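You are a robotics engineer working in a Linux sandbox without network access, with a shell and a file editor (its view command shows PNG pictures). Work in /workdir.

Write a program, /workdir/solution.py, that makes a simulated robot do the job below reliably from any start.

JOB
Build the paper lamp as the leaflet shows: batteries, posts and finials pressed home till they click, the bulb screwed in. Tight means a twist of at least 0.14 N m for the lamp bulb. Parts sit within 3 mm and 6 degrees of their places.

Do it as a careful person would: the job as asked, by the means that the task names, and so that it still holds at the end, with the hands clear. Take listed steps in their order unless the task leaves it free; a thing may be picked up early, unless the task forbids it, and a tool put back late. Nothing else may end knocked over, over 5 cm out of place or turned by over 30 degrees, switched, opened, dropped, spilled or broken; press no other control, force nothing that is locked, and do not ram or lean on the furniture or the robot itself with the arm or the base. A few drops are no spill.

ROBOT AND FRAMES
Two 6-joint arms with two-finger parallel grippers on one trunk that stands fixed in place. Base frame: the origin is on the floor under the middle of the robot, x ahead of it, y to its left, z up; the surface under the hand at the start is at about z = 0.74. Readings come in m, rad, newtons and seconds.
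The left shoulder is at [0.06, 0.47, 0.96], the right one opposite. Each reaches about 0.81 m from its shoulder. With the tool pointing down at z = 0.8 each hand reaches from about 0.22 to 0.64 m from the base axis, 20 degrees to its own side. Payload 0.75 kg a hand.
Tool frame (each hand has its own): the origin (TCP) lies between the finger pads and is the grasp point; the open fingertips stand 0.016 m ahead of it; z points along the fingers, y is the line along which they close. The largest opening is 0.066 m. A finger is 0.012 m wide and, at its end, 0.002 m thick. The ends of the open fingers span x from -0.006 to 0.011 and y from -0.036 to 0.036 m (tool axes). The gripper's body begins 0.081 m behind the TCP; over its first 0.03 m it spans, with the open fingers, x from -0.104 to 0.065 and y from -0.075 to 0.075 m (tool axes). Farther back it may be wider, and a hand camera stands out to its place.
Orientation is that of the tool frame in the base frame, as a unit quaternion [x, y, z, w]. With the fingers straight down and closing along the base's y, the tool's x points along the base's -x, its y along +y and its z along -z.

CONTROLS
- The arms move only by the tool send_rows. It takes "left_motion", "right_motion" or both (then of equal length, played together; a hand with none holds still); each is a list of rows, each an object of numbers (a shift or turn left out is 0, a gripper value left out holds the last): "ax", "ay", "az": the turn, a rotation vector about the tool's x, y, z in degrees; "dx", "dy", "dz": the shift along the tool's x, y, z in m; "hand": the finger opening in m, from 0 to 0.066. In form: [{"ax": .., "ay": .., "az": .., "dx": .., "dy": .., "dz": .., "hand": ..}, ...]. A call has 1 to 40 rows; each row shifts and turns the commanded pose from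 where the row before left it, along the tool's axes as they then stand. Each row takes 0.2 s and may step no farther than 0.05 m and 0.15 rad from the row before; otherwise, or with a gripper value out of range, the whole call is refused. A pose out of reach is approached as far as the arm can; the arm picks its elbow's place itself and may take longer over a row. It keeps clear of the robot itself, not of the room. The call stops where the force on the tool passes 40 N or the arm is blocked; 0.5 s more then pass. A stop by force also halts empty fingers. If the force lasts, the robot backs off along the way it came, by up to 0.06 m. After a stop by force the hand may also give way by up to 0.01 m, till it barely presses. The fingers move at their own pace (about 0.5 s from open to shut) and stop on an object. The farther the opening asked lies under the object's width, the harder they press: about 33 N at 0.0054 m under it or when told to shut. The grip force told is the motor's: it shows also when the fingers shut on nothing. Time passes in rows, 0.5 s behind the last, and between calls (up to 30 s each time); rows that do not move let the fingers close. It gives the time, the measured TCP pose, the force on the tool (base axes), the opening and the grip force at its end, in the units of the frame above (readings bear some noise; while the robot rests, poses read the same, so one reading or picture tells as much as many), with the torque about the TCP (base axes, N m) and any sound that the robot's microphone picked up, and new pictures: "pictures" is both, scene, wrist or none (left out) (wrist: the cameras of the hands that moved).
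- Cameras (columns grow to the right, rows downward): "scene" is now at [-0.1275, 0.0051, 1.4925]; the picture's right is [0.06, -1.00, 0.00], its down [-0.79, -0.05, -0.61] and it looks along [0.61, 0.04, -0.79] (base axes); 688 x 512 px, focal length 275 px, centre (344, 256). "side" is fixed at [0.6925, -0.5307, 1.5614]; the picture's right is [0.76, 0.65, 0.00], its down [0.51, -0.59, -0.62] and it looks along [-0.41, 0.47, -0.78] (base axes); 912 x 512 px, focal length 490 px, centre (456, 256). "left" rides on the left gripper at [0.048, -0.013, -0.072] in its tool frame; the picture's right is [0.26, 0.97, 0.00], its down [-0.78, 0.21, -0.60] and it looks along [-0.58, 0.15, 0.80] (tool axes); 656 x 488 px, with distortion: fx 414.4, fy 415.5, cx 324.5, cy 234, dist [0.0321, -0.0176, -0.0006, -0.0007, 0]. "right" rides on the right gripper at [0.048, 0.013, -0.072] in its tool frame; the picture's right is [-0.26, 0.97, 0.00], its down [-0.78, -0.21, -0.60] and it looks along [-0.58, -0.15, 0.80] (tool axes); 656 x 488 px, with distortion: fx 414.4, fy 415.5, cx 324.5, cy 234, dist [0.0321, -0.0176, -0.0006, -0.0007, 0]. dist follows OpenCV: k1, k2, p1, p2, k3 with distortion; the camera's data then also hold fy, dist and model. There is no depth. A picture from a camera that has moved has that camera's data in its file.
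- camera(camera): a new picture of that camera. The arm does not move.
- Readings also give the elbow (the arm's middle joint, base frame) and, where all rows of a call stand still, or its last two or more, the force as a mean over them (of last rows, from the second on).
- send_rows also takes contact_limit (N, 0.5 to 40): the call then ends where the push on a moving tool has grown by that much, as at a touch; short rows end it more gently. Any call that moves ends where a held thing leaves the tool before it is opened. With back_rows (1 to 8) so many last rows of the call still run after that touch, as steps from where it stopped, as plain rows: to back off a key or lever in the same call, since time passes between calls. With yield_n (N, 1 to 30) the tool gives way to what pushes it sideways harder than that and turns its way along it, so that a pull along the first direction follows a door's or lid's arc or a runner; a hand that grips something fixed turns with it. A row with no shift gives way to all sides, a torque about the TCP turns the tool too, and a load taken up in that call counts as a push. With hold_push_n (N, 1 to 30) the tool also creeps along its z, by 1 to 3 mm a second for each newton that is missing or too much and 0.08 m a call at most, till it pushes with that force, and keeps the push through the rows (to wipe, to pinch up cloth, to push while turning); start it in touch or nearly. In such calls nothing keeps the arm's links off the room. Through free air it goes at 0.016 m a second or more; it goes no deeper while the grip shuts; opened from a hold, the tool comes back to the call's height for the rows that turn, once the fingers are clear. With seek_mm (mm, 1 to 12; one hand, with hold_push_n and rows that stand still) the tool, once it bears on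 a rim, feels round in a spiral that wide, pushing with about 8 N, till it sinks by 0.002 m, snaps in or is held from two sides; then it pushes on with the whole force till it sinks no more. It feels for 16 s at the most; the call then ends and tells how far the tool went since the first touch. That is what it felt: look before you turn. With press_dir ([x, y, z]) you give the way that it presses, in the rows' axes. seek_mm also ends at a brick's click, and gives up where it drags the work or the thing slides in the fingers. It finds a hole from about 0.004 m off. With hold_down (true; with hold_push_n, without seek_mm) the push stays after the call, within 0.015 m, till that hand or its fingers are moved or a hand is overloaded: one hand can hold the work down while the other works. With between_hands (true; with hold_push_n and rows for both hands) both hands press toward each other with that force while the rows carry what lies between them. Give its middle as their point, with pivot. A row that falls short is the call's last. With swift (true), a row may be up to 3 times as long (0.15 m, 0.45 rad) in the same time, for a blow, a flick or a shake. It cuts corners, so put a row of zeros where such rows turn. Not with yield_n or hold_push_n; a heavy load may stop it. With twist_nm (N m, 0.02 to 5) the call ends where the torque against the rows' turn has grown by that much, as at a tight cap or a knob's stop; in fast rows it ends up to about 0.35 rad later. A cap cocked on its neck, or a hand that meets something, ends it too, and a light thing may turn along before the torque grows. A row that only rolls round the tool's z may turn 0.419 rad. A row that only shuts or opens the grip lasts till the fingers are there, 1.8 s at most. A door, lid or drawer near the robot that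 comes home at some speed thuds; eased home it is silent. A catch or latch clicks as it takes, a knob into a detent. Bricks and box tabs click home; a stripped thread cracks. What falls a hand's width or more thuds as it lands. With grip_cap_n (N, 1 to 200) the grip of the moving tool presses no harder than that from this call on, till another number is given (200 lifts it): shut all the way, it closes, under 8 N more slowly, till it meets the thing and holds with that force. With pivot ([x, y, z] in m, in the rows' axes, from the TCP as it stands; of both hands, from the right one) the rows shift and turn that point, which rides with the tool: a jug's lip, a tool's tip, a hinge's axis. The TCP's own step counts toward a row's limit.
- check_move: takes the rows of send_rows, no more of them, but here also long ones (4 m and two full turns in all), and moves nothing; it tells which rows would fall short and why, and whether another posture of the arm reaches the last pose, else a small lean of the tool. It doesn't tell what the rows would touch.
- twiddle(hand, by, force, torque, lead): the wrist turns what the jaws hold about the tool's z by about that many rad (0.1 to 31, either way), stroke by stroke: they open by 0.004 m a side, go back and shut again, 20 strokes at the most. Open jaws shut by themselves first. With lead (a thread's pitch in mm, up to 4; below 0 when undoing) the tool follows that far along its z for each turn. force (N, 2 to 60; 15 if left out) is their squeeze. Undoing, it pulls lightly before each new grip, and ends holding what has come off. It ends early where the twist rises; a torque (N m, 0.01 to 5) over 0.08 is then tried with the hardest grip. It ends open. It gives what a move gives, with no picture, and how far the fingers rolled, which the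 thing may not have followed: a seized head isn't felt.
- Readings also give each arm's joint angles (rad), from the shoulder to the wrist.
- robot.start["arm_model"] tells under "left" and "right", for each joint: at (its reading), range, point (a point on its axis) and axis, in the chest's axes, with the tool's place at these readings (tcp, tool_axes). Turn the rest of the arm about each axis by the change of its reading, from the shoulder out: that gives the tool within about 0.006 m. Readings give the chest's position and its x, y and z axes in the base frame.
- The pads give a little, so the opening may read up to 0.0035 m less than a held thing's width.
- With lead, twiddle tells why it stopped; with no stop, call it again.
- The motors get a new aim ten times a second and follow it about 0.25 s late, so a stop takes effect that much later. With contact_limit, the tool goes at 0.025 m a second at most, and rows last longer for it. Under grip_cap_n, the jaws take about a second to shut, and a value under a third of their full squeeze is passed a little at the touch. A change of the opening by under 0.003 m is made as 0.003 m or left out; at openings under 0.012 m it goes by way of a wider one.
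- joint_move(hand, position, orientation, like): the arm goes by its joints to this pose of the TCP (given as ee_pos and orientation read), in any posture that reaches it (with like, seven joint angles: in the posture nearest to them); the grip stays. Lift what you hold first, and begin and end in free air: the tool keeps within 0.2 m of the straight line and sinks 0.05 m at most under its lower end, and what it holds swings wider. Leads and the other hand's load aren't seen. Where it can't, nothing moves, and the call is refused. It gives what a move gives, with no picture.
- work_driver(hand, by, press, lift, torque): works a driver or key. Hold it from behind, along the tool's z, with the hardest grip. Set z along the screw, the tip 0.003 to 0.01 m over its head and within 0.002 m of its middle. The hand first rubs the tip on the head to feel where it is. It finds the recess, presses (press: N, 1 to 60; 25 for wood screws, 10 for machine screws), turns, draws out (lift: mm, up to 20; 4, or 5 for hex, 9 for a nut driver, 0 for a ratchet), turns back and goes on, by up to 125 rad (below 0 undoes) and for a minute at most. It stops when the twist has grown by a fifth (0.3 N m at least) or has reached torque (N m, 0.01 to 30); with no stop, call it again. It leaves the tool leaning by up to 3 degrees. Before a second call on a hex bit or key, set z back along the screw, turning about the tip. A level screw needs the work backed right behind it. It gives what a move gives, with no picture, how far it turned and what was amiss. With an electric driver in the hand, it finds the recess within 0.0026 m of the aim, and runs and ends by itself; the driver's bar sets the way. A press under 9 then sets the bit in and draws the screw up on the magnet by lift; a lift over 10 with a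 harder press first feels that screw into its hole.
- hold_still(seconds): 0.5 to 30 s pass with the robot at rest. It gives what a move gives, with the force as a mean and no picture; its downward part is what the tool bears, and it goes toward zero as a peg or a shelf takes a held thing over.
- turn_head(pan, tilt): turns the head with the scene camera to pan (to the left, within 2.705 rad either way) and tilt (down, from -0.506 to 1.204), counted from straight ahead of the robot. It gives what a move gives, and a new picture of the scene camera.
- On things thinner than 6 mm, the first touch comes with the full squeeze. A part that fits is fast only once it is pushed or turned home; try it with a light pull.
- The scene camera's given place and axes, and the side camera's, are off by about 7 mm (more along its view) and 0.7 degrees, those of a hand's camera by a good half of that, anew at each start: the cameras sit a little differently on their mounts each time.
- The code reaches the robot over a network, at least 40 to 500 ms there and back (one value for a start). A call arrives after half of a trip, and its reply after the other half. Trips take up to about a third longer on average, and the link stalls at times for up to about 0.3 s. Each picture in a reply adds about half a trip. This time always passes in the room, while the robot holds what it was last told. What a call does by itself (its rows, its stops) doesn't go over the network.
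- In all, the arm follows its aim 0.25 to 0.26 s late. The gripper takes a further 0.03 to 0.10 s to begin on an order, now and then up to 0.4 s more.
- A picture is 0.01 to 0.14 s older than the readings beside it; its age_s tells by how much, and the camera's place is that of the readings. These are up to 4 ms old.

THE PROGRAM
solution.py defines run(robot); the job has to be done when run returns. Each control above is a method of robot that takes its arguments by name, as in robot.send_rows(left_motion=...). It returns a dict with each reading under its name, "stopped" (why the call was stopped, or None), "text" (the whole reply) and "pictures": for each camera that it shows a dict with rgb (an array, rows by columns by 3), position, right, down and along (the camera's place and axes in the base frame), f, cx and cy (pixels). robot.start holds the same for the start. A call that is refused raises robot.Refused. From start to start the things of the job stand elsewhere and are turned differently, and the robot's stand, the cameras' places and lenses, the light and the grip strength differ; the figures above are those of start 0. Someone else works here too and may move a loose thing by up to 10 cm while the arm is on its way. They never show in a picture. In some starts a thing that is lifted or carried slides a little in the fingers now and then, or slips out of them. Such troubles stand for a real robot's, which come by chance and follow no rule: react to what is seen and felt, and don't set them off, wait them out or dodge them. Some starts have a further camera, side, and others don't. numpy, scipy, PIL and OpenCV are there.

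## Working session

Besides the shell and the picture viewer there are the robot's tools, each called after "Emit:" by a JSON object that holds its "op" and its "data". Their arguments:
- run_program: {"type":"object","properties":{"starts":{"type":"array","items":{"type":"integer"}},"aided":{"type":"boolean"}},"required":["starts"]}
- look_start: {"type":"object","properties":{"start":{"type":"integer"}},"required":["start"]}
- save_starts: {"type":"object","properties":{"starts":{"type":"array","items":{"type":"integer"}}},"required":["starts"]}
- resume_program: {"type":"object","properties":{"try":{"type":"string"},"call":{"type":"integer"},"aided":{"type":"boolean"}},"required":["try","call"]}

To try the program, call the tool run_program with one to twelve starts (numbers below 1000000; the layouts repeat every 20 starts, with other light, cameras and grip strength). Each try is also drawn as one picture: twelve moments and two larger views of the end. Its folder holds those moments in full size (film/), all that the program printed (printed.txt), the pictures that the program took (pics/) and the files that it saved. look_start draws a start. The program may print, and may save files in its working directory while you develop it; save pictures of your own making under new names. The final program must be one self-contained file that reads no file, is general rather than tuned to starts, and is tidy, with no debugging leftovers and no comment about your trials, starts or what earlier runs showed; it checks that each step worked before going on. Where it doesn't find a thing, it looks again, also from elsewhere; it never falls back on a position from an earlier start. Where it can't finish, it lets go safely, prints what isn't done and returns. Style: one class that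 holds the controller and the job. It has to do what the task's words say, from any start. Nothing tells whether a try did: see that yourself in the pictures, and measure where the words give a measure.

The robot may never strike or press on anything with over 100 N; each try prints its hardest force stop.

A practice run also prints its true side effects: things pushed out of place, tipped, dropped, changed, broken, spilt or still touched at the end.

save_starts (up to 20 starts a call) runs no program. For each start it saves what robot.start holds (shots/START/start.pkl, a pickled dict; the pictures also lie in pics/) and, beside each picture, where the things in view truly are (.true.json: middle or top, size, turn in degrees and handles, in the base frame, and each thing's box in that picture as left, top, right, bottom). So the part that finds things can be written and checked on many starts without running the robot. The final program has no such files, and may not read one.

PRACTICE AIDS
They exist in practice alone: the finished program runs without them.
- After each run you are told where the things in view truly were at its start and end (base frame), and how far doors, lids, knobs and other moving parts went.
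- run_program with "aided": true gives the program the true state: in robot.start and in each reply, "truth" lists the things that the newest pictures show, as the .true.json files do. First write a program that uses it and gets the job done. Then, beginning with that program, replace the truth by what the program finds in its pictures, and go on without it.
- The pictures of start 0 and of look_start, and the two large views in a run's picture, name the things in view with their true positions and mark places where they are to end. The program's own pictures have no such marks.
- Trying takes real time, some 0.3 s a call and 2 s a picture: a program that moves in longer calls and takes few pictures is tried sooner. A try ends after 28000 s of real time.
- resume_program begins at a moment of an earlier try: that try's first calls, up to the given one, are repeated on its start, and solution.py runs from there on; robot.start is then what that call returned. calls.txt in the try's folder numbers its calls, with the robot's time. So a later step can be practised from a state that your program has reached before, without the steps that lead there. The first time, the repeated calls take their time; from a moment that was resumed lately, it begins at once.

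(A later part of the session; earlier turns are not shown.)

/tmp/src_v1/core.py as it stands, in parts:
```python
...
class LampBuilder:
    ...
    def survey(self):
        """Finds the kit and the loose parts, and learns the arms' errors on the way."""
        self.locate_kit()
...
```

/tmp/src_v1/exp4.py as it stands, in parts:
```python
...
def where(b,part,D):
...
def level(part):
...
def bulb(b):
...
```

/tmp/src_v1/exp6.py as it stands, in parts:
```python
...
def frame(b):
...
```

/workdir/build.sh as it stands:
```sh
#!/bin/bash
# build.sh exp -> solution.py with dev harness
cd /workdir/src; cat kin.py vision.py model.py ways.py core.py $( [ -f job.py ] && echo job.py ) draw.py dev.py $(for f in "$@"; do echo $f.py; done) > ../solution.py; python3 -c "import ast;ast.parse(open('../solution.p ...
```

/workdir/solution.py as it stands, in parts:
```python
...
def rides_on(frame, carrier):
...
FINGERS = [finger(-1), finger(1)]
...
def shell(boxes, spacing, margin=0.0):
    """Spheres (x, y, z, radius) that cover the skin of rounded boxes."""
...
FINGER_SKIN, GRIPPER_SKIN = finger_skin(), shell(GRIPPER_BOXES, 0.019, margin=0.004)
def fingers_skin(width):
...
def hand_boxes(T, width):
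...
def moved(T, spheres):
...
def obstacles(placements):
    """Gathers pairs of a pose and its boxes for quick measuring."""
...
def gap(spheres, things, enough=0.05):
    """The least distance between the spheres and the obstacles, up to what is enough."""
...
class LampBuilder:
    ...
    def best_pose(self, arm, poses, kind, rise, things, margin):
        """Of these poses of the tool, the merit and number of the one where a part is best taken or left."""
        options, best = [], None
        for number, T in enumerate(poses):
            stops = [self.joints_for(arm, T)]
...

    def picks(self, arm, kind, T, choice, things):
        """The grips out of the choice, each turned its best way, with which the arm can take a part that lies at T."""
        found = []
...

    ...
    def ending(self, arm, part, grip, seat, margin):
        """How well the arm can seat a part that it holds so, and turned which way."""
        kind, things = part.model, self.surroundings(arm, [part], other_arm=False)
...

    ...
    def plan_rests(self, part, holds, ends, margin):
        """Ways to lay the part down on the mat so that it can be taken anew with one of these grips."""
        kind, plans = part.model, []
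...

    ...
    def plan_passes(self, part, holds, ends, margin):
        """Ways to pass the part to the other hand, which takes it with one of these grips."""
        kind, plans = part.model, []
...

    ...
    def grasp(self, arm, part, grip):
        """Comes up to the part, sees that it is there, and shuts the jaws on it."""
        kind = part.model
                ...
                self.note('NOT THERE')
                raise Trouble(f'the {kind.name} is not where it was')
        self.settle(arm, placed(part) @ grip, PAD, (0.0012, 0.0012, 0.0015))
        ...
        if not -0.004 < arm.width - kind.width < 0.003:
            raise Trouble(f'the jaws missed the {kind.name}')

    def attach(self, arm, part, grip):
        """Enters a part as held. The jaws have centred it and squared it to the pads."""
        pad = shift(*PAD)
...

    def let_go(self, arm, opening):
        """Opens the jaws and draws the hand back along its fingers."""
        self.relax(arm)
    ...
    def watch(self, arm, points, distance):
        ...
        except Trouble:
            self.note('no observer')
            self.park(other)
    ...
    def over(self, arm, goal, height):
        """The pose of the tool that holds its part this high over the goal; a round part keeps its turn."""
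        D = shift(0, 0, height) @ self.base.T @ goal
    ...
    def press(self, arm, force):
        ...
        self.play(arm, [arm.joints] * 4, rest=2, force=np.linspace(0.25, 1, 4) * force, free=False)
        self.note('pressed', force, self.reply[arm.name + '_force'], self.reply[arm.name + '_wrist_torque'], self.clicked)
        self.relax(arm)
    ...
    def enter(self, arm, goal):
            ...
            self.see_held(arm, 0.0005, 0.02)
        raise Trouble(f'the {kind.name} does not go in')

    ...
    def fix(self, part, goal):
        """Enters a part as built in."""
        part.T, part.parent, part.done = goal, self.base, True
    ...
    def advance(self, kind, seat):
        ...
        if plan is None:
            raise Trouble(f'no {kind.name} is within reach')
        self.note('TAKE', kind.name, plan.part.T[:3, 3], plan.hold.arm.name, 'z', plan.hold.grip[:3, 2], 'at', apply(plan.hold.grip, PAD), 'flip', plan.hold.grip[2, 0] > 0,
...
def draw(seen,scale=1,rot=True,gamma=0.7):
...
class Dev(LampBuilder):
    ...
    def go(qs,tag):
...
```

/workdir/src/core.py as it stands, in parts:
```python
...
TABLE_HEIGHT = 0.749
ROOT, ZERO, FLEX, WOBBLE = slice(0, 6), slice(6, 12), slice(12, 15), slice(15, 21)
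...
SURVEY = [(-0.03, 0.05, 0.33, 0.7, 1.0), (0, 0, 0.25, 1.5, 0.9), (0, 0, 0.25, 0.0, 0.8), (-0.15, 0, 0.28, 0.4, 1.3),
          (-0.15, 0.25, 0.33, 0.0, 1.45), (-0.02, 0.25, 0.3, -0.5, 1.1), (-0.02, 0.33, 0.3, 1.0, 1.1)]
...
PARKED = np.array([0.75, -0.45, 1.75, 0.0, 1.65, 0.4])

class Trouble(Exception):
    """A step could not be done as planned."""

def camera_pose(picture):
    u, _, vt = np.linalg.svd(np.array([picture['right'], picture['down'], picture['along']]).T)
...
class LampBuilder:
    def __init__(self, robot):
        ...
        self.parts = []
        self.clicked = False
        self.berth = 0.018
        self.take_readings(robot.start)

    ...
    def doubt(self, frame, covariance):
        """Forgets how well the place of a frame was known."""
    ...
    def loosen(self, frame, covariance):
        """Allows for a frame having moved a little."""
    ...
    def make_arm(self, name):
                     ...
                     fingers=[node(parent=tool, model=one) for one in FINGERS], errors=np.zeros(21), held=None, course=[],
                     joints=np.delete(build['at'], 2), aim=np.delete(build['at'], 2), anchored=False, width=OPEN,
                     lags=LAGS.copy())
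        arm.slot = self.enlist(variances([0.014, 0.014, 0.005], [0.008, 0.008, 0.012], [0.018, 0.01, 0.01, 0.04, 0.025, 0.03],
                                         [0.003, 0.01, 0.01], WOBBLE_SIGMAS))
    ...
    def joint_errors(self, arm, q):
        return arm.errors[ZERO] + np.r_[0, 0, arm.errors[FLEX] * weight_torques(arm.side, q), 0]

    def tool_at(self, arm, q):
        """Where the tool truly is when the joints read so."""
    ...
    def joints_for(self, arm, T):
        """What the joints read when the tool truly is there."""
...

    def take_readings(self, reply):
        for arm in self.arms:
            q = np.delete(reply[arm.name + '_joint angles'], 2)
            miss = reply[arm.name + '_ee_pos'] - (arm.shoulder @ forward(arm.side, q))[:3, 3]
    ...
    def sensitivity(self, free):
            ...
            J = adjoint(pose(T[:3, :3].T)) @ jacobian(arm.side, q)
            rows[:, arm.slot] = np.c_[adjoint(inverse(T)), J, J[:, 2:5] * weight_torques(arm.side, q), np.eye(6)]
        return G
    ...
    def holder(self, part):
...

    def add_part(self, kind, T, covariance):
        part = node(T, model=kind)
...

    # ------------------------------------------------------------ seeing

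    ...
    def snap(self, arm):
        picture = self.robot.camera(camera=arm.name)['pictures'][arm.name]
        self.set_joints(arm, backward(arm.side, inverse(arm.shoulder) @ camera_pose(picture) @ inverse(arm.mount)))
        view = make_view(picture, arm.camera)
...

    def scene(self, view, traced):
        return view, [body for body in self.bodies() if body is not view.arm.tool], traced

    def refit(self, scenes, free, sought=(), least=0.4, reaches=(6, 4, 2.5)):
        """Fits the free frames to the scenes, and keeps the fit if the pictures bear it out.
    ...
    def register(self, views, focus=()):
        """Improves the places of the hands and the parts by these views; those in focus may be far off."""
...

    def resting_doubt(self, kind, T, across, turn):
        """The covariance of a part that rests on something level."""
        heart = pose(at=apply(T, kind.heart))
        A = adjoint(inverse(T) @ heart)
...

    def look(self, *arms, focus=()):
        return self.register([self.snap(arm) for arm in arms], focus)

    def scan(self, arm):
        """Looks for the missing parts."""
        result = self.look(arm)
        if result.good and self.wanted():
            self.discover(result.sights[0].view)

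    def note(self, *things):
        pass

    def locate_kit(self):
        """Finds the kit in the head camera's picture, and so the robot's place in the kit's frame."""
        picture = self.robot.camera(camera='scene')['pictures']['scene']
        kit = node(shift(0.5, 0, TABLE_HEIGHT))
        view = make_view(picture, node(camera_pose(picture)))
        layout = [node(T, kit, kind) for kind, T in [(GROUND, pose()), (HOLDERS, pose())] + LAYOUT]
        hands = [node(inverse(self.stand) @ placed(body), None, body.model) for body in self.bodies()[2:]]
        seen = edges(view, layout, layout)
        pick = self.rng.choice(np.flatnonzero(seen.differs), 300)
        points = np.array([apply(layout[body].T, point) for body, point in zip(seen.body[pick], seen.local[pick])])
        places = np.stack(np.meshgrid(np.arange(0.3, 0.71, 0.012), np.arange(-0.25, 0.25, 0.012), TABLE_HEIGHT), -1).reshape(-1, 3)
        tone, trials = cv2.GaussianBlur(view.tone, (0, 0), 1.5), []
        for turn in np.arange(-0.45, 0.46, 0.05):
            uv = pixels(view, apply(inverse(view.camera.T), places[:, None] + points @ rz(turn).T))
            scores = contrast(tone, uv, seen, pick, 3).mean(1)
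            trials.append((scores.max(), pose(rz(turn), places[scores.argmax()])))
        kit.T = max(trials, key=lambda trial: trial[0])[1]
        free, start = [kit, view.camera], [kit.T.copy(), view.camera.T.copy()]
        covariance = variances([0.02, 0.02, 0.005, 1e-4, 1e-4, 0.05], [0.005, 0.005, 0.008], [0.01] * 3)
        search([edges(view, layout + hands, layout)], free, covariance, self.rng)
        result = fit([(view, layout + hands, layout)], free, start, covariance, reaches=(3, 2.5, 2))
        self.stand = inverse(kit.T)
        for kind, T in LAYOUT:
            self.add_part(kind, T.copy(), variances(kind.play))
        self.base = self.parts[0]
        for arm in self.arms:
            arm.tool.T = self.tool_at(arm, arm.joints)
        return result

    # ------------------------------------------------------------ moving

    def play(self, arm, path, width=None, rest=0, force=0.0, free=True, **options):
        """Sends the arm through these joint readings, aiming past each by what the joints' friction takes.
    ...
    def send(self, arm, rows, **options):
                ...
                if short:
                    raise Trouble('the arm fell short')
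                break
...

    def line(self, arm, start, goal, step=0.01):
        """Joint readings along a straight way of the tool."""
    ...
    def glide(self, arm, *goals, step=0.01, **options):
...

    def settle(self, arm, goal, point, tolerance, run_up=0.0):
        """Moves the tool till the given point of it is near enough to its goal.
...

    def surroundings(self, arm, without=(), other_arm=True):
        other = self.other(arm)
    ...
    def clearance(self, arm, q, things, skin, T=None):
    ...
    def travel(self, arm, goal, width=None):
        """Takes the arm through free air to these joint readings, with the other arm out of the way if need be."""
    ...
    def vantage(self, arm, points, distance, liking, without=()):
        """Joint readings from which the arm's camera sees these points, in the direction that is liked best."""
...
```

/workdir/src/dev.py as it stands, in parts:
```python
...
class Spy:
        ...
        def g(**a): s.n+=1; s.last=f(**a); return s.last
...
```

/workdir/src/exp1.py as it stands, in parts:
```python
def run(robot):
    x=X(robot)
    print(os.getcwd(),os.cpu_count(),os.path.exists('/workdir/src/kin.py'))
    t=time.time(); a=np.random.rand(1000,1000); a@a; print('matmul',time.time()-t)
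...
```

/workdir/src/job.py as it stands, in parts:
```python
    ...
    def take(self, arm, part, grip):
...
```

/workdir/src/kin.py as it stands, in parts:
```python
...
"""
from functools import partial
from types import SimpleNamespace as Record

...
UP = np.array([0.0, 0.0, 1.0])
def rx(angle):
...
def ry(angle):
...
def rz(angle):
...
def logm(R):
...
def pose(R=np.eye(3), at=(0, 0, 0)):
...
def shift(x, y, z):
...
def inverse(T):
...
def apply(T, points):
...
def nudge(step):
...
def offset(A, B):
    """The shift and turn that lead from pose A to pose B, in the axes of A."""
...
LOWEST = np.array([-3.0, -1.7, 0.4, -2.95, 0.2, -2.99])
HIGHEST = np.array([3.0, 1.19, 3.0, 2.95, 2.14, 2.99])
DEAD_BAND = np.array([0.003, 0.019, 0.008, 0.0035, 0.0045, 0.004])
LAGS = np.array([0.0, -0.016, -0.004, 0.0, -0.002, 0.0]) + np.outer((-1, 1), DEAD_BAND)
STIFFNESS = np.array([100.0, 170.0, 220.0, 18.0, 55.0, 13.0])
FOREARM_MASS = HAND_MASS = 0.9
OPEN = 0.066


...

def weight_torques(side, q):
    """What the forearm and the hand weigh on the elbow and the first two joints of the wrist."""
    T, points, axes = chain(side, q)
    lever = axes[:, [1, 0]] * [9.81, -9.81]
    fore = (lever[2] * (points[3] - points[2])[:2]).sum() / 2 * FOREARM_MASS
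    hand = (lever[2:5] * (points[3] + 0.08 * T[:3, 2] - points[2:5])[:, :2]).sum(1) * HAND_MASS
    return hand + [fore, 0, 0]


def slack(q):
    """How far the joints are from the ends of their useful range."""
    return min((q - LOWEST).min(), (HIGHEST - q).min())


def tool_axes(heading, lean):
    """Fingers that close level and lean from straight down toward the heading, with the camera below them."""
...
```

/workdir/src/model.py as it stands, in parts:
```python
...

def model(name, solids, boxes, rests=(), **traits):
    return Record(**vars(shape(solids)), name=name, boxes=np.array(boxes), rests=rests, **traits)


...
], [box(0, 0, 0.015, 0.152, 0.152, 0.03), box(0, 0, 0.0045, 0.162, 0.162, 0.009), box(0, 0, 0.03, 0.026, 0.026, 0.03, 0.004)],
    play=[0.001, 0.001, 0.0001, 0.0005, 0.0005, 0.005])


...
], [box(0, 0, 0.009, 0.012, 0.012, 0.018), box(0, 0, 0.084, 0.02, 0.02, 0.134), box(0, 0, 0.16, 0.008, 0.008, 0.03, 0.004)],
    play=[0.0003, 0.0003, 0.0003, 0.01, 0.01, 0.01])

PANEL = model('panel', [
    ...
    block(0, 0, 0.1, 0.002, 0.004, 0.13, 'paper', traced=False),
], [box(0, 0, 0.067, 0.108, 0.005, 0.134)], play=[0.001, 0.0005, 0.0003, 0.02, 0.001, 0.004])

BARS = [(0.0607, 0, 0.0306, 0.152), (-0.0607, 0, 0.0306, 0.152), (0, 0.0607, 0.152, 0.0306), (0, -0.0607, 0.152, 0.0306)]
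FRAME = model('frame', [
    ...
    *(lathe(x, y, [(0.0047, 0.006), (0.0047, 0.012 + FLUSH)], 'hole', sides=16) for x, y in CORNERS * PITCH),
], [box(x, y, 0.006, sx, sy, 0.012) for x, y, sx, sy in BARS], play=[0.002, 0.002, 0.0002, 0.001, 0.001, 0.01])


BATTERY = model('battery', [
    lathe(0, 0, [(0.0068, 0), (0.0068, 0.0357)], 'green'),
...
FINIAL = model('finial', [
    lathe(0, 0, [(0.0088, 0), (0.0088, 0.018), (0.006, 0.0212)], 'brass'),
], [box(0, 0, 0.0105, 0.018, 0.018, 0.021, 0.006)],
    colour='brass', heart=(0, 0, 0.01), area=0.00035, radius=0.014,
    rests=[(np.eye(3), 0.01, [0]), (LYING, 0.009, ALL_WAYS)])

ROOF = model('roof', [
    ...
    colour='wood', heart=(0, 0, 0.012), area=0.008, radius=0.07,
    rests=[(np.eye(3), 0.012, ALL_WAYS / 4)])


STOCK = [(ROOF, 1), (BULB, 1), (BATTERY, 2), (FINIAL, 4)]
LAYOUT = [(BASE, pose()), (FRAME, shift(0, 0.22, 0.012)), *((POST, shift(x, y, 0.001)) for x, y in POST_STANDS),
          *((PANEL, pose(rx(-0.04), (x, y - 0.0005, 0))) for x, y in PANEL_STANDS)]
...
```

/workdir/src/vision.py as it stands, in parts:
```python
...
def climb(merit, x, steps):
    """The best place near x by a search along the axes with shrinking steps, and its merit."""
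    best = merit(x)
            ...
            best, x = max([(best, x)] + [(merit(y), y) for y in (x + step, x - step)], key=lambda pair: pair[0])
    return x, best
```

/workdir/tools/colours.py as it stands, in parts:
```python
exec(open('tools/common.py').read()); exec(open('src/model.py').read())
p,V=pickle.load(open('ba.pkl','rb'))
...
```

```bash
cd /workdir; cp -r src src_v1; python3 - <<'EOF'
import re
def sub(path, old, new, count=1):
    s=open(path).read()
    assert old in s, (path, old)
    open(path,'w').write(s.replace(old,new,count))

# ---- kin
sub('src/kin.py','''HIGHEST = np.array([3.0, 1.19, 3.0, 2.95, 2.14, 2.99])
DEAD_BAND = np.array([0.003, 0.019, 0.008, 0.0035, 0.0045, 0.004])
LAGS = np.array([0.0, -0.016, -0.004, 0.0, -0.002, 0.0]) + np.outer((-1, 1), DEAD_BAND)
STIFFNESS = np.array([100.0, 170.0, 220.0, 18.0, 55.0, 13.0])
FOREARM_MASS = HAND_MASS = 0.9
OPEN = 0.066
''','''HIGHEST = np.array([3.0, 1.19, 2.42, 2.95, 2.14, 2.99])
OPEN = 0.066

# The masses of upper arm, forearm and hand that each joint bears.
BORNE = np.array([1.0, 0.9, 0.9]) * (np.arange(6)[:, None] < [2, 3, 6])
# Each joint's stiffness (N m/rad). Its sag and its friction (rad), without load and for each N m of it.
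STIFFNESS = np.array([100.0, 170.0, 220.0, 18.0, 55.0, 13.0])
SAG = np.array([[0, 4.5, 0, 0, 1.5, 0], [0, 2.6, 1.5, 9, 8, 0]]) / 1000
FRICTION = np.array([[2.6, 8.5, 6.5, 2.8, 3.5, 1.5], [0, 1.55, 0, 0, 0, 0]]) / 1000
WORTH_TURNING_BACK = np.array([0.6, 1, 1.5, 2, 2, 3]) / 1000
''')
s=open('src/kin.py').read()
a=s.index('def weight_torques'); b=s.index('def slack')
s=s[:a]+'''def weight_torques(side, q):
    """What the arm weighs on each of its joints."""
    T, points, axes = chain(side, q)
    middles = np.array([(points[1] + points[2]) / 2, (points[2] + points[3]) / 2, points[3] + 0.08 * T[:3, 2]])
    moments = BORNE @ middles - BORNE.sum(1)[:, None] * points
    return 9.81 * (axes[:, 1] * moments[:, 0] - axes[:, 0] * moments[:, 1])


def lags(side, q):
    """How far the aim has to lie from each joint to turn it backward, and forward, against weight and friction."""
    weight = weight_torques(side, q)
    return np.outer((-1, 1), FRICTION[0] + FRICTION[1] * np.abs(weight)) - SAG[0] - SAG[1] * weight


'''+s[b:]
open('src/kin.py','w').write(s)

# ---- model
sub('src/model.py','''    play=[0.0003, 0.0003, 0.0003, 0.01, 0.01, 0.01])
''','''    play=[0.0003, 0.0003, 0.0003, 0.01, 0.01, 0.01], colour='wood', heart=(0, 0, 0.084), area=0.0035, radius=0.092,
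    rests=[(LYING, 0.01, ALL_WAYS)])
''')
sub('src/model.py','''], [box(0, 0, 0.067, 0.108, 0.005, 0.134)], play=[0.001, 0.0005, 0.0003, 0.02, 0.001, 0.004])
''','''], [box(0, 0, 0.067, 0.108, 0.005, 0.134)],
    play=[0.001, 0.0005, 0.0003, 0.02, 0.001, 0.004], heart=(0, 0, 0.067), radius=0.055, rests=[(np.eye(3), 0.067, [0])])
''')
sub('src/model.py','''], [box(x, y, 0.006, sx, sy, 0.012) for x, y, sx, sy in BARS], play=[0.002, 0.002, 0.0002, 0.001, 0.001, 0.01])

''','''], [box(x, y, 0.006, sx, sy, 0.012) for x, y, sx, sy in BARS],
    play=[0.002, 0.002, 0.0002, 0.001, 0.001, 0.01], colour='wood', heart=(0, 0, 0.006), area=0.016, radius=0.108,
    rests=[(np.eye(3), 0.006, ALL_WAYS / 4), (np.eye(3), 0.018, ALL_WAYS / 4)])
''')
sub('src/model.py','''    lathe(0, 0, [(0.0088, 0), (0.0088, 0.018), (0.006, 0.0212)], 'brass'),
''','''    lathe(0, 0, [(0.0088, 0), (0.0088, 0.018), (0.006, 0.0212)], 'brass'),
    lathe(0, 0, [(0.0042, -FLUSH), (0.0042, 0.01)], 'hole', traced=False),
''')
sub('src/model.py','''    colour='brass', heart=(0, 0, 0.01), area=0.00035, radius=0.014,
    rests=[(np.eye(3), 0.01, [0]), (LYING, 0.009, ALL_WAYS)])
''','''    colour='brass', heart=(0, 0, 0.0103), area=0.00035, radius=0.014,
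    rests=[(np.eye(3), 0.0103, [0]), (LYING, 0.009, ALL_WAYS), (rx(np.pi), 0.0109, [0])])
''')
sub('src/model.py','''    rests=[(np.eye(3), 0.012, ALL_WAYS / 4)])


STOCK = [(ROOF, 1), (BULB, 1), (BATTERY, 2), (FINIAL, 4)]
''','''    rests=[(np.eye(3), 0.012, ALL_WAYS / 4)])

STOCK = [(FRAME, 1), (ROOF, 1), (POST, 4), (BULB, 1), (BATTERY, 2), (FINIAL, 4)]
STEPS = [BATTERY, BULB, POST, PANEL, FRAME, FINIAL, ROOF]
''')
sub('src/model.py','''def model(name, solids, boxes, rests=(), **traits):
    return Record(**vars(shape(solids)), name=name, boxes=np.array(boxes), rests=rests, **traits)
''','''def model(name, solids, boxes, **traits):
    """A kind of thing: its looks, its boxes and its traits.

    A part has so much play in its holder. Lying about, it shows so much area of its colour within the radius of
    its heart, and has one of its rests: an attitude, the heart's height, and turns about the vertical."""
    return Record(**vars(shape(solids)), name=name, boxes=np.array(boxes), **traits)
''')
sub('src/model.py','''    play=[0.001, 0.001, 0.0001, 0.0005, 0.0005, 0.005])
''','''    play=[0.001, 0.001, 0.0001, 0.0005, 0.0005, 0.005], heart=(0, 0, 0.03))
''')
EOF
cat > src/ways.py <<'EOF'


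# ---------------------------------------------------------------- how the parts are handled

PAD = np.array([0.003, 0.0, 0.011])
BACK = 0.04
TENTHS = np.arange(24) / 10


def grips(spots, leans, headings=(0.0,), rolls=(0.0,)):
    """Poses of the tool on a part, each with its merit. A spot is (x, y, z, how deep in the jaws, merit)."""
    return [(merit - 2 * abs(roll), pose(R, (x, y, z) - R @ [PAD[0], 0, depth])) for x, y, z, depth, merit in spots
            for heading in headings for lean in leans for roll in rolls
            for R in (tool_axes(heading, lean) @ rz(roll), tool_axes(heading, lean) @ rz(roll + np.pi))]


def handling(kind, turns, seats, entry, **traits):
    """Tells how a part is gripped and put in.

    It looks the same in so many turns about its axis. It is free of its holder at lift above its rest. It enters
    the lamp at entry above its seat, and is clear of it from hover. Pressed with push, it clicks. It may be laid
    down in the first lays of its rests; with none it goes from hand to hand."""
    vars(kind).update(
        dict(twist=0.012, squeeze=200, push=0, lift=0.03, hover=entry, span=0.0, lays=1, askew=0.15), **traits, entry=entry,
        ways=np.array([pose(rz(2 * np.pi * k / turns)) for k in range(turns)]),
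        seats=[seat if np.ndim(seat) == 2 else shift(*seat) for seat in seats])


handling(BATTERY, 24, [(x, y, 0.01) for x, y in WELLS], 0.02, width=0.0136, opening=0.024, push=14, askew=0.3,
         grips=grips([(0, 0, 0.04, 0.0115, 0)], TENTHS[5:12])
         + grips([(0, 0, z, 0.0115, 0) for z in (0.009, 0.025, 0.041)], TENTHS[12::2])
         + grips([(0, 0, z, 0.0135, -1) for z in (0.005, 0.045)], TENTHS[9:23:2]))
handling(BULB, 24, [(0, 0, 0.03)], 0.015, width=0.04, opening=0.052, squeeze=20, askew=0.55, twist=0.04,
         grips=grips([(0, 0, 0.049, 0.009, 0)], TENTHS[5:12])
         + grips([(0, 0, 0.049, 0.009, 0)], TENTHS[2::3], rolls=(-0.6, -0.3, 0, 0.3, 0.6)))
handling(POST, 4, [(x, y, 0.013) for x, y in CORNERS[[1, 0, 3, 2]] * PITCH], 0.017, width=0.02, opening=0.034, push=12, lift=0.035,
         grips=grips([(0, 0, z, 0.007, -15 * (z - 0.05)) for z in (0.05, 0.07, 0.09, 0.11, 0.13)], TENTHS[8:17]), lays=0)
handling(PANEL, 2, [pose(rz(turn)) @ shift(0, PITCH, BASE_TOP) for turn in (-np.pi / 2, 0, np.pi, np.pi / 2)], 0.134,
         width=0.005, opening=0.02, hover=0.158, lift=0.035, span=0.054, lays=0,
         grips=grips([(-x, 0, 0.127, 0.011, -25 * abs(x)) for x in (0, -0.015, 0.015, 0.028, 0.04)], TENTHS[2:14]))
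handling(FRAME, 4, [(0, 0, 0.164)], 0.024, width=0.0306, opening=0.046, span=0.06, lays=0,
         grips=grips([(0, y, 0.006, depth, merit) for y in (-0.0607, 0.0607) for depth, merit in ((0.007, 0), (0.012, -1))], TENTHS[5:11]))
handling(FINIAL, 24, [(x, y, 0.176) for x, y in CORNERS * PITCH], 0.012, width=0.0176, opening=0.03, push=12, lays=2,
         grips=grips([(0, 0, 0.0115, 0.01, 0)], np.r_[TENTHS[2:11], TENTHS[11::2]]))
handling(ROOF, 4, [(0, 0, 0.168)], 0.008, width=0.0175, opening=0.034, span=0.044,
         grips=grips([(0, 0, 0.0325, 0.0115, 0)], TENTHS[3:11], ALL_WAYS[:6]))
handling(BASE, 24, [], 0.0, width=0.026, opening=0.04, lift=0.0, grips=grips([(0, 0, 0.039, 0.011, 0)], TENTHS[5:11]))
STEEP_PANEL_GRIPS, BULB_TURNING_GRIPS = PANEL.grips[8:20], BULB.grips[:14]
EOF
grep -n "explains\|def surround" src/vision.py
```

```text
320:def surround(view, bodies, spot, radius):
332:def explains(patch, body):
333:    """How many pixels of a patch a further body explains, less those against it; how many show it; how many could."""
```

```bash
cd /workdir; python3 - <<'EOF'
def sub(old, new, count=1, path='src/core.py'):
    s=open(path).read()
    assert old in s, (path, old)
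    open(path,'w').write(s.replace(old,new,count))
def between(a_text,b_text,new,path='src/core.py'):
    s=open(path).read(); a=s.index(a_text); b=s.index(b_text,a)
    open(path,'w').write(s[:a]+new+s[b:])

between('class Trouble(Exception)','def camera_pose','')
s=open('src/core.py').read().replace('raise Trouble(','raise RuntimeError('); open('src/core.py','w').write(s)
sub('''        self.clicked = False
        self.berth = 0.018
''','''        self.base = None
        self.clicked = False
        self.setbacks = 0
        self.berth = 0.018
''')
sub('''                     joints=np.delete(build['at'], 2), aim=np.delete(build['at'], 2), anchored=False, width=OPEN,
                     lags=LAGS.copy())
''','''                     joints=np.delete(build['at'], 2), aim=np.delete(build['at'], 2), anchored=False, width=OPEN,
                     learnt=np.zeros((2, 6)), grips=None, stuck=0)
''')
sub("arm.errors[FLEX] * weight_torques(arm.side, q), 0]","arm.errors[FLEX] * weight_torques(arm.side, q)[2:5], 0]")
sub("            rows[:, arm.slot] = np.c_[adjoint(inverse(T)), J, J[:, 2:5] * weight_torques(arm.side, q), np.eye(6)]",
    "            rows[:, arm.slot] = np.c_[adjoint(inverse(T)), J, (J * weight_torques(arm.side, q))[:, 2:5], np.eye(6)]")
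sub('''    def take_readings(self, reply):
        for arm in self.arms:
''','''    def listen(self, reply):
        for line in reply.get('text', '').splitlines():
            for sound in line.partition('heard:')[2].replace(',', ' ').split():
                self.clicked = 'snap' in sound or 'click' in sound or (self.clicked and 'pop' not in sound)

    def take_readings(self, reply):
        self.listen(reply)
        for arm in self.arms:
''')
between('    def add_part(','    # ------------------------------------------------------------ seeing','''    def add_part(self, kind, T, covariance, loose=False):
        part = node(T, model=kind)
        vars(part).update(loose=loose, origin=T, astray=False, clicked=False, pushes=0, done=False)
        self.doubt(part, covariance)
        self.parts.append(part)
        return part

    def resting_doubt(self, kind, T, across, turn):
        """The covariance of a part that rests on something level."""
        A = adjoint(inverse(T) @ pose(at=apply(T, kind.heart)))
        return A @ variances(across, across, 0.001, 0.04, 0.04, turn) @ A.T

    def pad_doubt(self, part, slide, turn, across=0.0001, twist=0.002):
        """The covariance of a part that may have slid and turned between the pads."""
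        A = adjoint(inverse(part.T) @ shift(*PAD))
        return A @ variances(slide, across, slide, twist, turn, twist) @ A.T

''')
sub('''        picture = self.robot.camera(camera=arm.name)['pictures'][arm.name]
''','''        reply = self.robot.camera(camera=arm.name)
        self.listen(reply)
        picture = reply['pictures'][arm.name]
''')
between('    def scene(self','    def refit(','''    def scene(self, view, traced, without=None):
        return view, [body for body in self.bodies() if body is not view.arm.tool and body is not without], traced

''')
between('    def resting_doubt(self, kind, T, across, turn):\n        """The covariance of a part that rests on something level."""\n        heart','    def note(self','''    def look(self, *arms, focus=()):
        return self.register([self.snap(arm) for arm in arms], focus)

    @staticmethod
    def borne_out(result, part, least):
        share, amount = support(result, [part])
        return result.good and share > least and amount > 6

    def wanted(self):
        return [kind for kind, count in STOCK if sum(part.model is kind for part in self.parts) < count]

    def landing(self, eye, ray):
        """Where a line of sight passes just over the base, the mat or the table, and the height of that ground."""
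        for ground, middle, half in ((BASE_TOP, self.base.T, (0.076, 0.076)), (0.0, shift(-0.07, 0, 0), (0.17, 0.41))):
            spot = eye + ray * (ground + 0.01 - eye[2]) / min(ray[2], -1e-6)
            if (np.abs(apply(inverse(middle), spot)[:2]) < half).all():
                return spot, ground
        return spot, TABLE_TOP

    def balance(self, view):
        """Sets the view's white balance by the mat. Gives a grid of pixels, and the model's material and body at each."""
        grid = np.stack(np.meshgrid(*(np.arange(1.0, n - 1, 3) for n in view.size)), -1)
        bodies = self.scene(view, [])[1]
        _, material, _, owner = (a.reshape(*grid.shape[:2], -1)[..., 0] for a in cast(view, bodies, grid.reshape(-1, 2)))
        mat = material == MATERIAL['mat']
        view.balance = np.median(sample(view.tone, grid)[mat], 0) if mat.sum() > 300 else None
        return grid, material, owner

    def discover(self, view):
        """Seeks the missing parts in patches of their colour that the model does not explain."""
        C = placed(view.camera)
        for kind in self.wanted():
            grid, material, owner = self.balance(view)
            if view.balance is None:
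                return
            on_base = (owner == len(self.fixtures)) & (material == MATERIAL['wood']) & (kind.colour != 'wood')
            mask = unlikeness(view, grid).argmin(-1) == MATERIAL[kind.colour]
            mask &= on_base | np.isin(material, (MATERIAL['mat'], MATERIAL['table']))
            mask = cv2.morphologyEx(mask.astype(np.uint8), cv2.MORPH_OPEN, np.ones((2, 2), np.uint8), anchor=(0, 0))
            _, _, stats, middles = cv2.connectedComponentsWithStats(mask)
            for area, middle in sorted(zip(stats[1:, 4], middles[1:] * 3 + 2.5), key=lambda patch: -patch[0])[:12]:
                ray = C[:3, :3] @ np.r_[(middle - view.centre) / view.f, 1]
                spot, _ = self.landing(C[:3, 3], ray)
                size = area * (3 * (spot - C[:3, 3]) @ C[:3, 2] / view.f[0]) ** 2 / kind.area
                if -0.3 < spot[0] < 0.16 and -0.55 < spot[1] < 0.45 and 0.25 < size < 2.5 and among(kind, self.wanted()):
                    best = self.guesses(view, kind, ray)[0]
                    if best.sure:
                        self.add_part(kind, best.T, self.resting_doubt(kind, best.T, 0.0015, 0.05), loose=True)

    def guesses(self, view, kind, ray, without=None):
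        """A part fitted to the picture in each way of resting on this line of sight, the best first."""
        bodies, eye, found = self.scene(view, [], without)[1], placed(view.camera)[:3, 3], []
        spot, ground = self.landing(eye, ray)
        patch = surround(view, bodies, spot, kind.radius + 0.012)
        for R, height, turns in kind.rests:
            heart = eye + ray * (ground + height - eye[2]) / ray[2]

            def trial(x):
                return node(pose(rz(x[2]) @ R, heart + [x[0], x[1], 0]) @ shift(*-np.array(kind.heart)), model=kind)

            def gain(x):
                return explains(patch, trial(x))[0]

            x = np.array([0, 0, max(turns, key=lambda turn: gain((0, 0, turn)))], float)
            x = climb(gain, x, np.array([0.004, 0.004, 0.16 * (len(turns) > 1)]))
            for end_for_end in (0, np.pi) if turns is ALL_WAYS else (0,):
                guess = trial(x + [0, 0, end_for_end])
                covariance = self.resting_doubt(kind, guess.T, 0.003, 0.1) + 1e-9 * np.eye(6)
                share, _ = support(fit([(view, bodies + [guess], [guess])], [guess], [guess.T.copy()], covariance))
                gained, shown, whole = explains(patch, guess)
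                found.append(Record(T=guess.T, merit=gained * (1 + share), share=share,
                                    sure=share > 0.62 and shown > 0.8 * whole and gained > 0.45 * shown))
        found.sort(key=lambda guess: -guess.merit)
        self.note('guesses', kind.name, found[0].T[:3, 3], found[0].sure, *[f'{g.T[:3, 2].round(1)} {g.merit:.0f} {g.share:.2f}' for g in found[:3]])
        return found

    def scan(self, arm):
        """Looks for the missing parts."""
        result = self.look(arm)
        if result.good:
            self.discover(result.sights[0].view)

    def reconsider(self, view, part):
        """Sees in a close picture whether a loose part rests another way round than was thought."""
        self.balance(view)
        if view.balance is None:
            return False
        kind, eye = part.model, placed(view.camera)[:3, 3]
        guesses = self.guesses(view, kind, apply(part.T, kind.heart) - eye, part)
        same = max([guess.merit for guess in guesses if guess.T[:3, 2] @ part.T[:3, 2] > 0.8], default=0)
        if not guesses[0].sure or guesses[0].merit < 1.02 * same:
            return False
        part.T = guesses[0].T
        self.doubt(part, self.resting_doubt(kind, part.T, 0.0015, 0.05))
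        return True

''')
between('    def locate_kit(','    # ------------------------------------------------------------ moving','''    def fit_kit(self, picture):
        """The kit's pose in the robot's frame as the head camera's picture shows it, and how well that is borne out."""
        kit = node(shift(0.5, 0, TABLE_HEIGHT))
        view = make_view(picture, node(camera_pose(picture)))
        layout = [node(T, kit, kind) for kind, T in [(GROUND, pose()), (HOLDERS, pose())] + LAYOUT]
        hands = [node(inverse(self.stand) @ placed(body), None, body.model) for body in self.bodies()[len(self.fixtures):]]
        seen = edges(view, layout, layout)
        pick = self.rng.choice(np.flatnonzero(seen.differs), 300)
        points = np.array([apply(layout[body].T, point) for body, point in zip(seen.body[pick], seen.local[pick])])
        places = np.stack(np.meshgrid(np.arange(0.3, 0.71, 0.012), np.arange(-0.25, 0.25, 0.012), TABLE_HEIGHT), -1).reshape(-1, 3)
        tone, trials = cv2.GaussianBlur(view.tone, (0, 0), 1.5), []
        for turn in np.arange(-0.45, 0.46, 0.05):
            uv = pixels(view, apply(inverse(view.camera.T), places[:, None] + points @ rz(turn).T))
            scores = contrast(tone, uv, seen, pick, 3).mean(1)
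            trials.append((scores.max(), pose(rz(turn), places[scores.argmax()])))
        kit.T = max(trials, key=lambda trial: trial[0])[1]
        free, start = [kit, view.camera], [kit.T.copy(), view.camera.T.copy()]
        covariance = variances([0.02, 0.02, 0.005, 1e-4, 1e-4, 0.05], [0.005, 0.005, 0.008], [0.01] * 3)
        search([edges(view, layout + hands, layout)], free, covariance, self.rng)
        share, _ = support(fit([(view, layout + hands, layout)], free, start, covariance, reaches=(3, 2.5, 2)))
        self.note('kit', kit.T[:3, 3], share)
        return kit.T, share

    def locate_kit(self):
        """Finds the kit with the head camera, and so the robot's place in the kit's frame."""
        fits = [self.fit_kit(self.robot.camera(camera='scene')['pictures']['scene'])]
        for pan, tilt in ((0.0, 1.0), (0.3, 0.85), (-0.3, 0.85)):
            if fits[-1][1] < 0.68:
                fits.append(self.fit_kit(self.robot.turn_head(pan=pan, tilt=tilt)['pictures']['scene']))
        kit, share = max(fits, key=lambda found: found[1])
        if share < 0.5:
            raise RuntimeError('the kit is not in sight')
        self.stand = inverse(kit)
        for kind, T in LAYOUT:
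            self.add_part(kind, T.copy(), variances(kind.play))
        self.base = self.parts[0]
        for arm in self.arms:
            arm.tool.T = self.tool_at(arm, arm.joints)

''')
between('    def play(','    def line(','''    def play(self, arm, path, width=None, rest=0, force=0.0, free=True):
        """Sends the arm through these joint readings, aiming past each by what weight and friction take.

        The force (one for all, or one for each step) is pressed straight down with. In free air a stop is a
        setback, and the miss of a slow move is learnt."""
        aim, reached, lag, way, rows = arm.aim, arm.joints, arm.aim - arm.joints, np.zeros(6), []
        arm.learnt *= np.exp(-2 * np.abs(path[-1] - reached).max())
        for q, push in zip(path, np.broadcast_to(force, len(path))):
            low, high = lags(arm.side, q) + arm.learnt
            load, step = -push * jacobian(arm.side, q)[2] / STIFFNESS, q - reached
            going = (np.abs(step) > WORTH_TURNING_BACK) | (step * way > 0)
            way, reached = np.where(going, np.sign(step), way), np.where(going, q, reached)
            lag = np.clip((low + high) / 2 + load if push else lag, low, high)
            lag = np.where(going, np.where(way > 0, high, low), lag)
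            rows += rows_between(arm.side, aim, reached + lag + load)
            aim = reached + lag + load
        rows += [{} for _ in range(rest)]
        if width is not None:
            rows[0]['hand'] = float(width)
        arm.aim = aim
        self.note_play(arm, path, free)
        reply = self.send(arm, rows)
        if free and reply['stopped']:
            raise RuntimeError(f'the {arm.name} arm was stopped')
        if free and rest:
            arm.learnt = np.clip(arm.learnt + 0.3 * (reached - arm.joints) * [way < 0, way > 0], -0.006, 0.006)
        return reply

    def send(self, arm, rows, **options):
        for first in range(0, len(rows), 40):
            anchored, arm.anchored = arm.anchored, False
            reply = self.robot.send_rows(**{arm.name + '_motion': rows[first:first + 40]}, pictures='none', **options)
            self.take_readings(reply)
            short = 'out of reach' in reply['text']
            if short or reply['stopped'] or 'is now the measured one' in reply['text']:
                arm.aim = arm.joints
                self.berth += 0.005 * ("robot's body" in reply['text'])
                if short:
                    raise RuntimeError(f'the {arm.name} arm fell short')
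                break
            arm.anchored = anchored
        return reply

    def anchor(self, arm):
        """Sets the robot's aim outright, so that the rows, which only tell steps, go on from a known pose."""
        T = arm.shoulder @ forward(arm.side, arm.aim)
        with suppress(self.robot.Refused):
            self.take_readings(self.robot.joint_move(
                hand=arm.name, position=T[:3, 3].tolist(), orientation=Rotation.from_matrix(T[:3, :3]).as_quat().tolist(),
                like=np.insert(arm.aim, 2, 0).tolist()))
            arm.anchored = True

    def relax(self, arm):
        """Takes all push off the arm, so that it neither presses nor creeps."""
        aim, arm.aim = arm.aim, arm.joints + lags(arm.side, arm.joints).mean(0)
        self.send(arm, rows_between(arm.side, aim, arm.aim))

''')
between('    def settle(','    def surroundings(','''    def settle(self, arm, goal):
        """Moves the tool till its pads are near enough to their goal."""
        for tolerance in (0.0012, 0.0015, 0.002):
            self.glide(arm, goal, rest=1)
            if np.linalg.norm((apply(goal, PAD) - apply(arm.tool.T, PAD)) * [1, 1, 0.8]) < tolerance:
                break

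''')
sub('''    def note(self, *things):
        pass
''','''    def note(self, *things):
        pass

    def note_play(self, *things):
        pass
''')
sub('from functools import partial\n','from contextlib import suppress\nfrom functools import partial\n',path='src/kin.py')
sub('''    """The best place near x by a search along the axes with shrinking steps, and its merit."""''','''    """The best place near x by a search along the axes with shrinking steps."""''',path='src/vision.py')
sub('    return x, best','    return x',path='src/vision.py')
EOF
grep -n "def " src/core.py | wc -l
```

```text
60
```

```bash
cd /workdir; python3 - <<'EOF'
def between(a_text,b_text,new,path='src/core.py'):
    s=open(path).read(); a=s.index(a_text); b=s.index(b_text,a)
    open(path,'w').write(s[:a]+new+s[b:])
between('    def send(','    def anchor(','''    def send(self, arm, rows, **options):
        for first in range(0, len(rows), 40):
            try:
                reply = self.robot.send_rows(**{arm.name + '_motion': rows[first:first + 40]}, pictures='none', **options)
            except self.robot.Refused:
                arm.aim, arm.anchored = arm.joints, False
                raise
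            self.take_readings(reply)
            short = 'out of reach' in reply['text']
            if short or reply['stopped'] or 'is now the measured one' in reply['text']:
                arm.aim, arm.anchored = arm.joints, False
                self.berth += 0.005 * ("robot's body" in reply['text'])
                if short:
                    raise RuntimeError(f'the {arm.name} arm fell short')
                break
        return reply

''')
EOF
cat > src/job.py <<'EOF'

    def park(self, arm):
        if np.abs(arm.joints - PARKED).max() > 0.1:
            self.travel(arm, PARKED)

    # ------------------------------------------------------------ planning

    @property
    def margin(self):
        """The room that a plan has to leave; less after each setback."""
        return 0.0025 * 0.7 ** self.setbacks

    def best_pose(self, arm, poses, kind, rise, things, margin):
        """Of these poses of the tool, the merit and number of the one where a part is best taken or left.

        After setbacks chance has a say, so that other ways get tried."""
        options, best = [], None
        for number, T in enumerate(poses):
            stops = [self.joints_for(arm, T)]
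            if slack(stops[0]) > 20 * margin:
                stops += [self.joints_for(arm, near) for near in (T @ shift(0, 0, -BACK), shift(0, 0, rise) @ T)]
                if min(map(slack, stops)) > 20 * margin and np.ptp(stops, axis=0).max() < 1.4:
                    luck = self.rng.normal(0, 0.1 * self.setbacks)
                    options.append((min(*map(slack, stops), 0.4) / 0.4 + 0.2 * slack(stops[0]) + luck, number, stops))
        for ease, number, stops in sorted(options, key=lambda option: -option[0]):
            if best is not None and ease + 1 < best[0]:
                break
            fingers = moved(shift(*(0.0045 * poses[number][2, :3])), fingers_skin(kind.opening))
            room = min(self.clearance(arm, q, things, fingers) for q in stops)
            if room > margin and (best is None or ease + min(room / 0.008, 1) > best[0]):
                best = ease + min(room / 0.008, 1), number
        return best

    def picks(self, arm, kind, T, choice, things):
        """The grips out of the choice, each turned its best way, with which the arm can take a part that lies at T."""
        found = []
        for bonus, grip in choice:
            turned = [G for G in kind.ways @ grip if abs(T[2] @ G[:, 1]) < kind.askew and T[2] @ G[:, 2] < 0.2]
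            best = self.best_pose(arm, [T @ G for G in turned], kind, kind.lift, things, 0.8 * self.margin)
            if best is not None:
                found.append(Record(merit=best[0], arm=arm, grip=turned[best[1]], bonus=bonus))
        return found

    def holds_on(self, part):
        """The ways in which the free hands can take a part."""
        things = self.surroundings(self.left, [part], other_arm=False)
        return [hold for arm in self.arms if arm.held is None
                for hold in self.picks(arm, part.model, placed(part), part.model.grips, things)]

    def ending(self, arm, part, grip, seat, margin):
        """How well the arm can seat a part that it holds so, and turned which way."""
        kind, things = part.model, self.surroundings(arm, [part], other_arm=False)
        goals = seat @ kind.ways
        best = self.best_pose(arm, [self.base.T @ goal @ grip for goal in goals], kind, kind.hover + 0.02, things, margin)
        return best and (best[0], goals[best[1]])

    def plans(self, part, holds, seat, margin):
        """Ways to get a part to its seat from these holds, each with the step that follows the taking."""
        direct = [Record(merit=hold.merit + hold.bonus + end[0] - 4 * hold.arm.stuck, part=part, hold=hold,
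                         step=partial(self.put_in, hold.arm, end[1]))
                  for hold in holds for end in [self.ending(hold.arm, part, hold.grip, seat, margin)] if end]
        if not holds or any(plan.hold.arm.stuck < 2 for plan in direct):
            return direct
        ends = [Record(merit=bonus + end[0], arm=arm, grip=grip) for arm in self.arms for bonus, grip in part.model.grips
                for end in [self.ending(arm, part, grip, seat, self.margin)] if end]
        holds, ends = (sorted(options, key=lambda option: -option.merit) for options in (holds, ends))
        return (self.plan_rests if part.model.lays else self.plan_passes)(part, holds, ends, margin) or direct

    def resting_places(self, part):
        """Chance poses in which the part could rest on a free spot of the mat."""
        kind, things = part.model, self.surroundings(self.left, [part, self.fixtures[0]], other_arm=False)
        spots = [(x, y) for x in np.arange(-0.215, 0.07, 0.015) for y in np.arange(-0.37, 0.38, 0.015)
                 if gap(np.array([[x, y, 0.02, 0.0], [x, y, 0.04, 0.0]]), things, 0.15) > kind.radius + 0.01]
        for _ in range(3000 * bool(spots)):
            R, height, _ = kind.rests[self.rng.integers(max(kind.lays, 1))]
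            yield pose(rz(self.rng.uniform(0, 2 * np.pi)) @ R, (*self.rng.choice(spots), height)) @ shift(*-np.array(kind.heart))

    def layings(self, hold, kind, T, things):
        """The merit and the part's pose, if it can be laid down at T from this hold."""
        squared = pose(rz(np.arctan2(hold.grip[0, 1], hold.grip[1, 1]))) @ hold.grip if len(kind.ways) > 4 else hold.grip
        return [(put.merit, T @ put.grip @ inverse(hold.grip)) for put in self.picks(hold.arm, kind, T, [(0, squared)], things)]

    def plan_rests(self, part, holds, ends, margin):
        """Ways to lay the part down on the mat so that it can be taken anew with one of these grips."""
        kind, things, plans = part.model, self.surroundings(self.left, [part], other_arm=False), []
        for trial, T in enumerate(self.resting_places(part)):
            if len(plans) * trial > 1500:
                break
            hold = holds[int(len(holds) * self.rng.random() ** 2)]
            for merit, rest in self.layings(hold, kind, T, things):
                later = [pick.merit + end.merit for end in ends[:10] for pick in self.picks(end.arm, kind, T, [(0, end.grip)], things)]
                if later:
                    plans.append(Record(merit=(hold.merit + merit + max(later)) / 2 - 4, part=part, hold=hold,
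                                        step=partial(self.lay_down, hold.arm, rest)))
        return plans

    def plan_passes(self, part, holds, ends, margin):
        """Ways to pass the part to the other hand, which takes it with one of these grips."""
        kind, things, plans = part.model, self.surroundings(self.left, [part], other_arm=False), []
        pairs = [(hold, end, grip) for hold in holds for end in ends if end.arm is not hold.arm for grip in kind.ways @ end.grip]
        taker = np.vstack([fingers_skin(kind.opening), GRIPPER_SKIN])
        for hold, end, grip in sorted(pairs, key=lambda pair: -pair[0].merit - pair[1].merit):
            if hold.grip[:3, 2] @ grip[:3, 2] > 0.5:
                continue
            if gap(moved(grip, taker), obstacles(hand_boxes(hold.grip, kind.opening))) < 0.008 + margin:
                continue
            places = []
            for T in (pose(rz(turn), place) for place in MEETING_PLACES for turn in ALL_WAYS):
                stops = [(arm, self.joints_for(arm, T @ G @ shift(0, 0, -back)))
                         for arm, G in ((hold.arm, hold.grip), (end.arm, grip)) for back in (0, BACK)]
                places.append((min(slack(q) for _, q in stops), T, stops))
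            for ease, T, stops in sorted(places, key=lambda place: -place[0])[:12]:
                room = min(gap(moved(T, shell(kind.boxes, 0.02)), things),
                           *(self.clearance(arm, q, things, fingers_skin(kind.opening)) for arm, q in stops))
                if ease > 48 * self.margin and room > 0.02:
                    plans.append(Record(merit=hold.merit + end.merit + min(ease, 0.4) - 4, part=part, hold=hold,
                                        step=partial(self.pass_over, hold.arm, T, grip)))
                    break
            if len(plans) > 3:
                break
        return plans

    def panel_ease(self, T):
        """The joints' slack at the panel that is hardest to reach when the base lies at T."""
        return min(max(min(slack(self.joints_for(arm, shift(0, 0, height) @ T @ seat @ way @ grip)) for height in (0, PANEL.hover + 0.02))
                       for arm in self.arms for way in PANEL.ways for _, grip in STEEP_PANEL_GRIPS) for seat in PANEL.seats[:1])

    # ------------------------------------------------------------ finding

    def view(self, arm, spot, distance, heading, pitch):
        """Brings the arm's camera to look at a spot, as near to this direction as it gets."""
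        wish = rz(heading) @ ry(pitch) @ [1, 0, 0]
        self.travel(arm, self.vantage(arm, [spot], distance, lambda along: 4 * along @ wish), OPEN)

    def visit(self, spot, pitch):
        """Brings a free hand near enough to look at a spot from a chance side, and tells which hand."""
        arm = self.left if spot[1] + self.rng.normal(0, 0.06) > 0 else self.right
        arm = arm if arm.held is None else self.other(arm)
        self.attempt(self.view, arm, spot, 0.25, self.rng.uniform(0, 2 * np.pi), pitch)
        return arm

    def survey(self):
        """Finds the kit and the loose parts, and learns the arms' errors on the way."""
        self.locate_kit()
        for arm in self.arms:
            self.attempt(self.park, arm)
        for arm in self.arms:
            for number, (x, y, distance, heading, pitch) in enumerate(SURVEY):
                self.attempt(self.view, arm, (x, -arm.side * y, 0.035), distance, arm.side * heading, pitch)
                if number == 0:
                    self.measure_mount(arm)
                self.scan(arm)
            self.attempt(self.park, arm)
        for kind in self.wanted():
            self.search_for(kind)

    def search_for(self, kind, near=()):
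        """Looks for a missing part, first at these places, then all over the mat from changing sides."""
        spots = [place[:2] for place in near] * 3 + [(x, y) for y in (0, -0.2, -0.38, 0.2, 0.36) for x in (-0.16, 0.02)] * 2
        for x, y in spots:
            if not among(kind, self.wanted()):
                break
            self.scan(self.visit((x, y, 0.02), 1.25))

    def find_again(self, part, seat):
        """Seeks a part that has gone astray: where it last rested or in its seat if it was over these, else anywhere."""
        kind, last = part.model, apply(placed(part), part.model.heart)
        part.astray, part.parent = False, None
        goal = self.base.T @ self.nearest_way(part, seat)
        for T, sunk in ((shift(0, 0, 0.003) @ goal, 0.004), (part.origin, 0.001)):
            heart = apply(T, kind.heart)
            for _ in range(3 * (np.hypot(*(heart - last)[:2]) < 0.02)):
                part.T = T
                arm = self.visit(heart + [0, 0, 0.8 * kind.heart[2]], 0.8)
                self.doubt(part, variances(0.001, 0.001, sunk, 0.02, 0.02, 0.02))
                if self.borne_out(self.look(arm, focus=[part]), part, 0.55):
                    part.origin = part.T
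                    return
        self.parts = [other for other in self.parts if other is not part]
        self.search_for(kind, [last])

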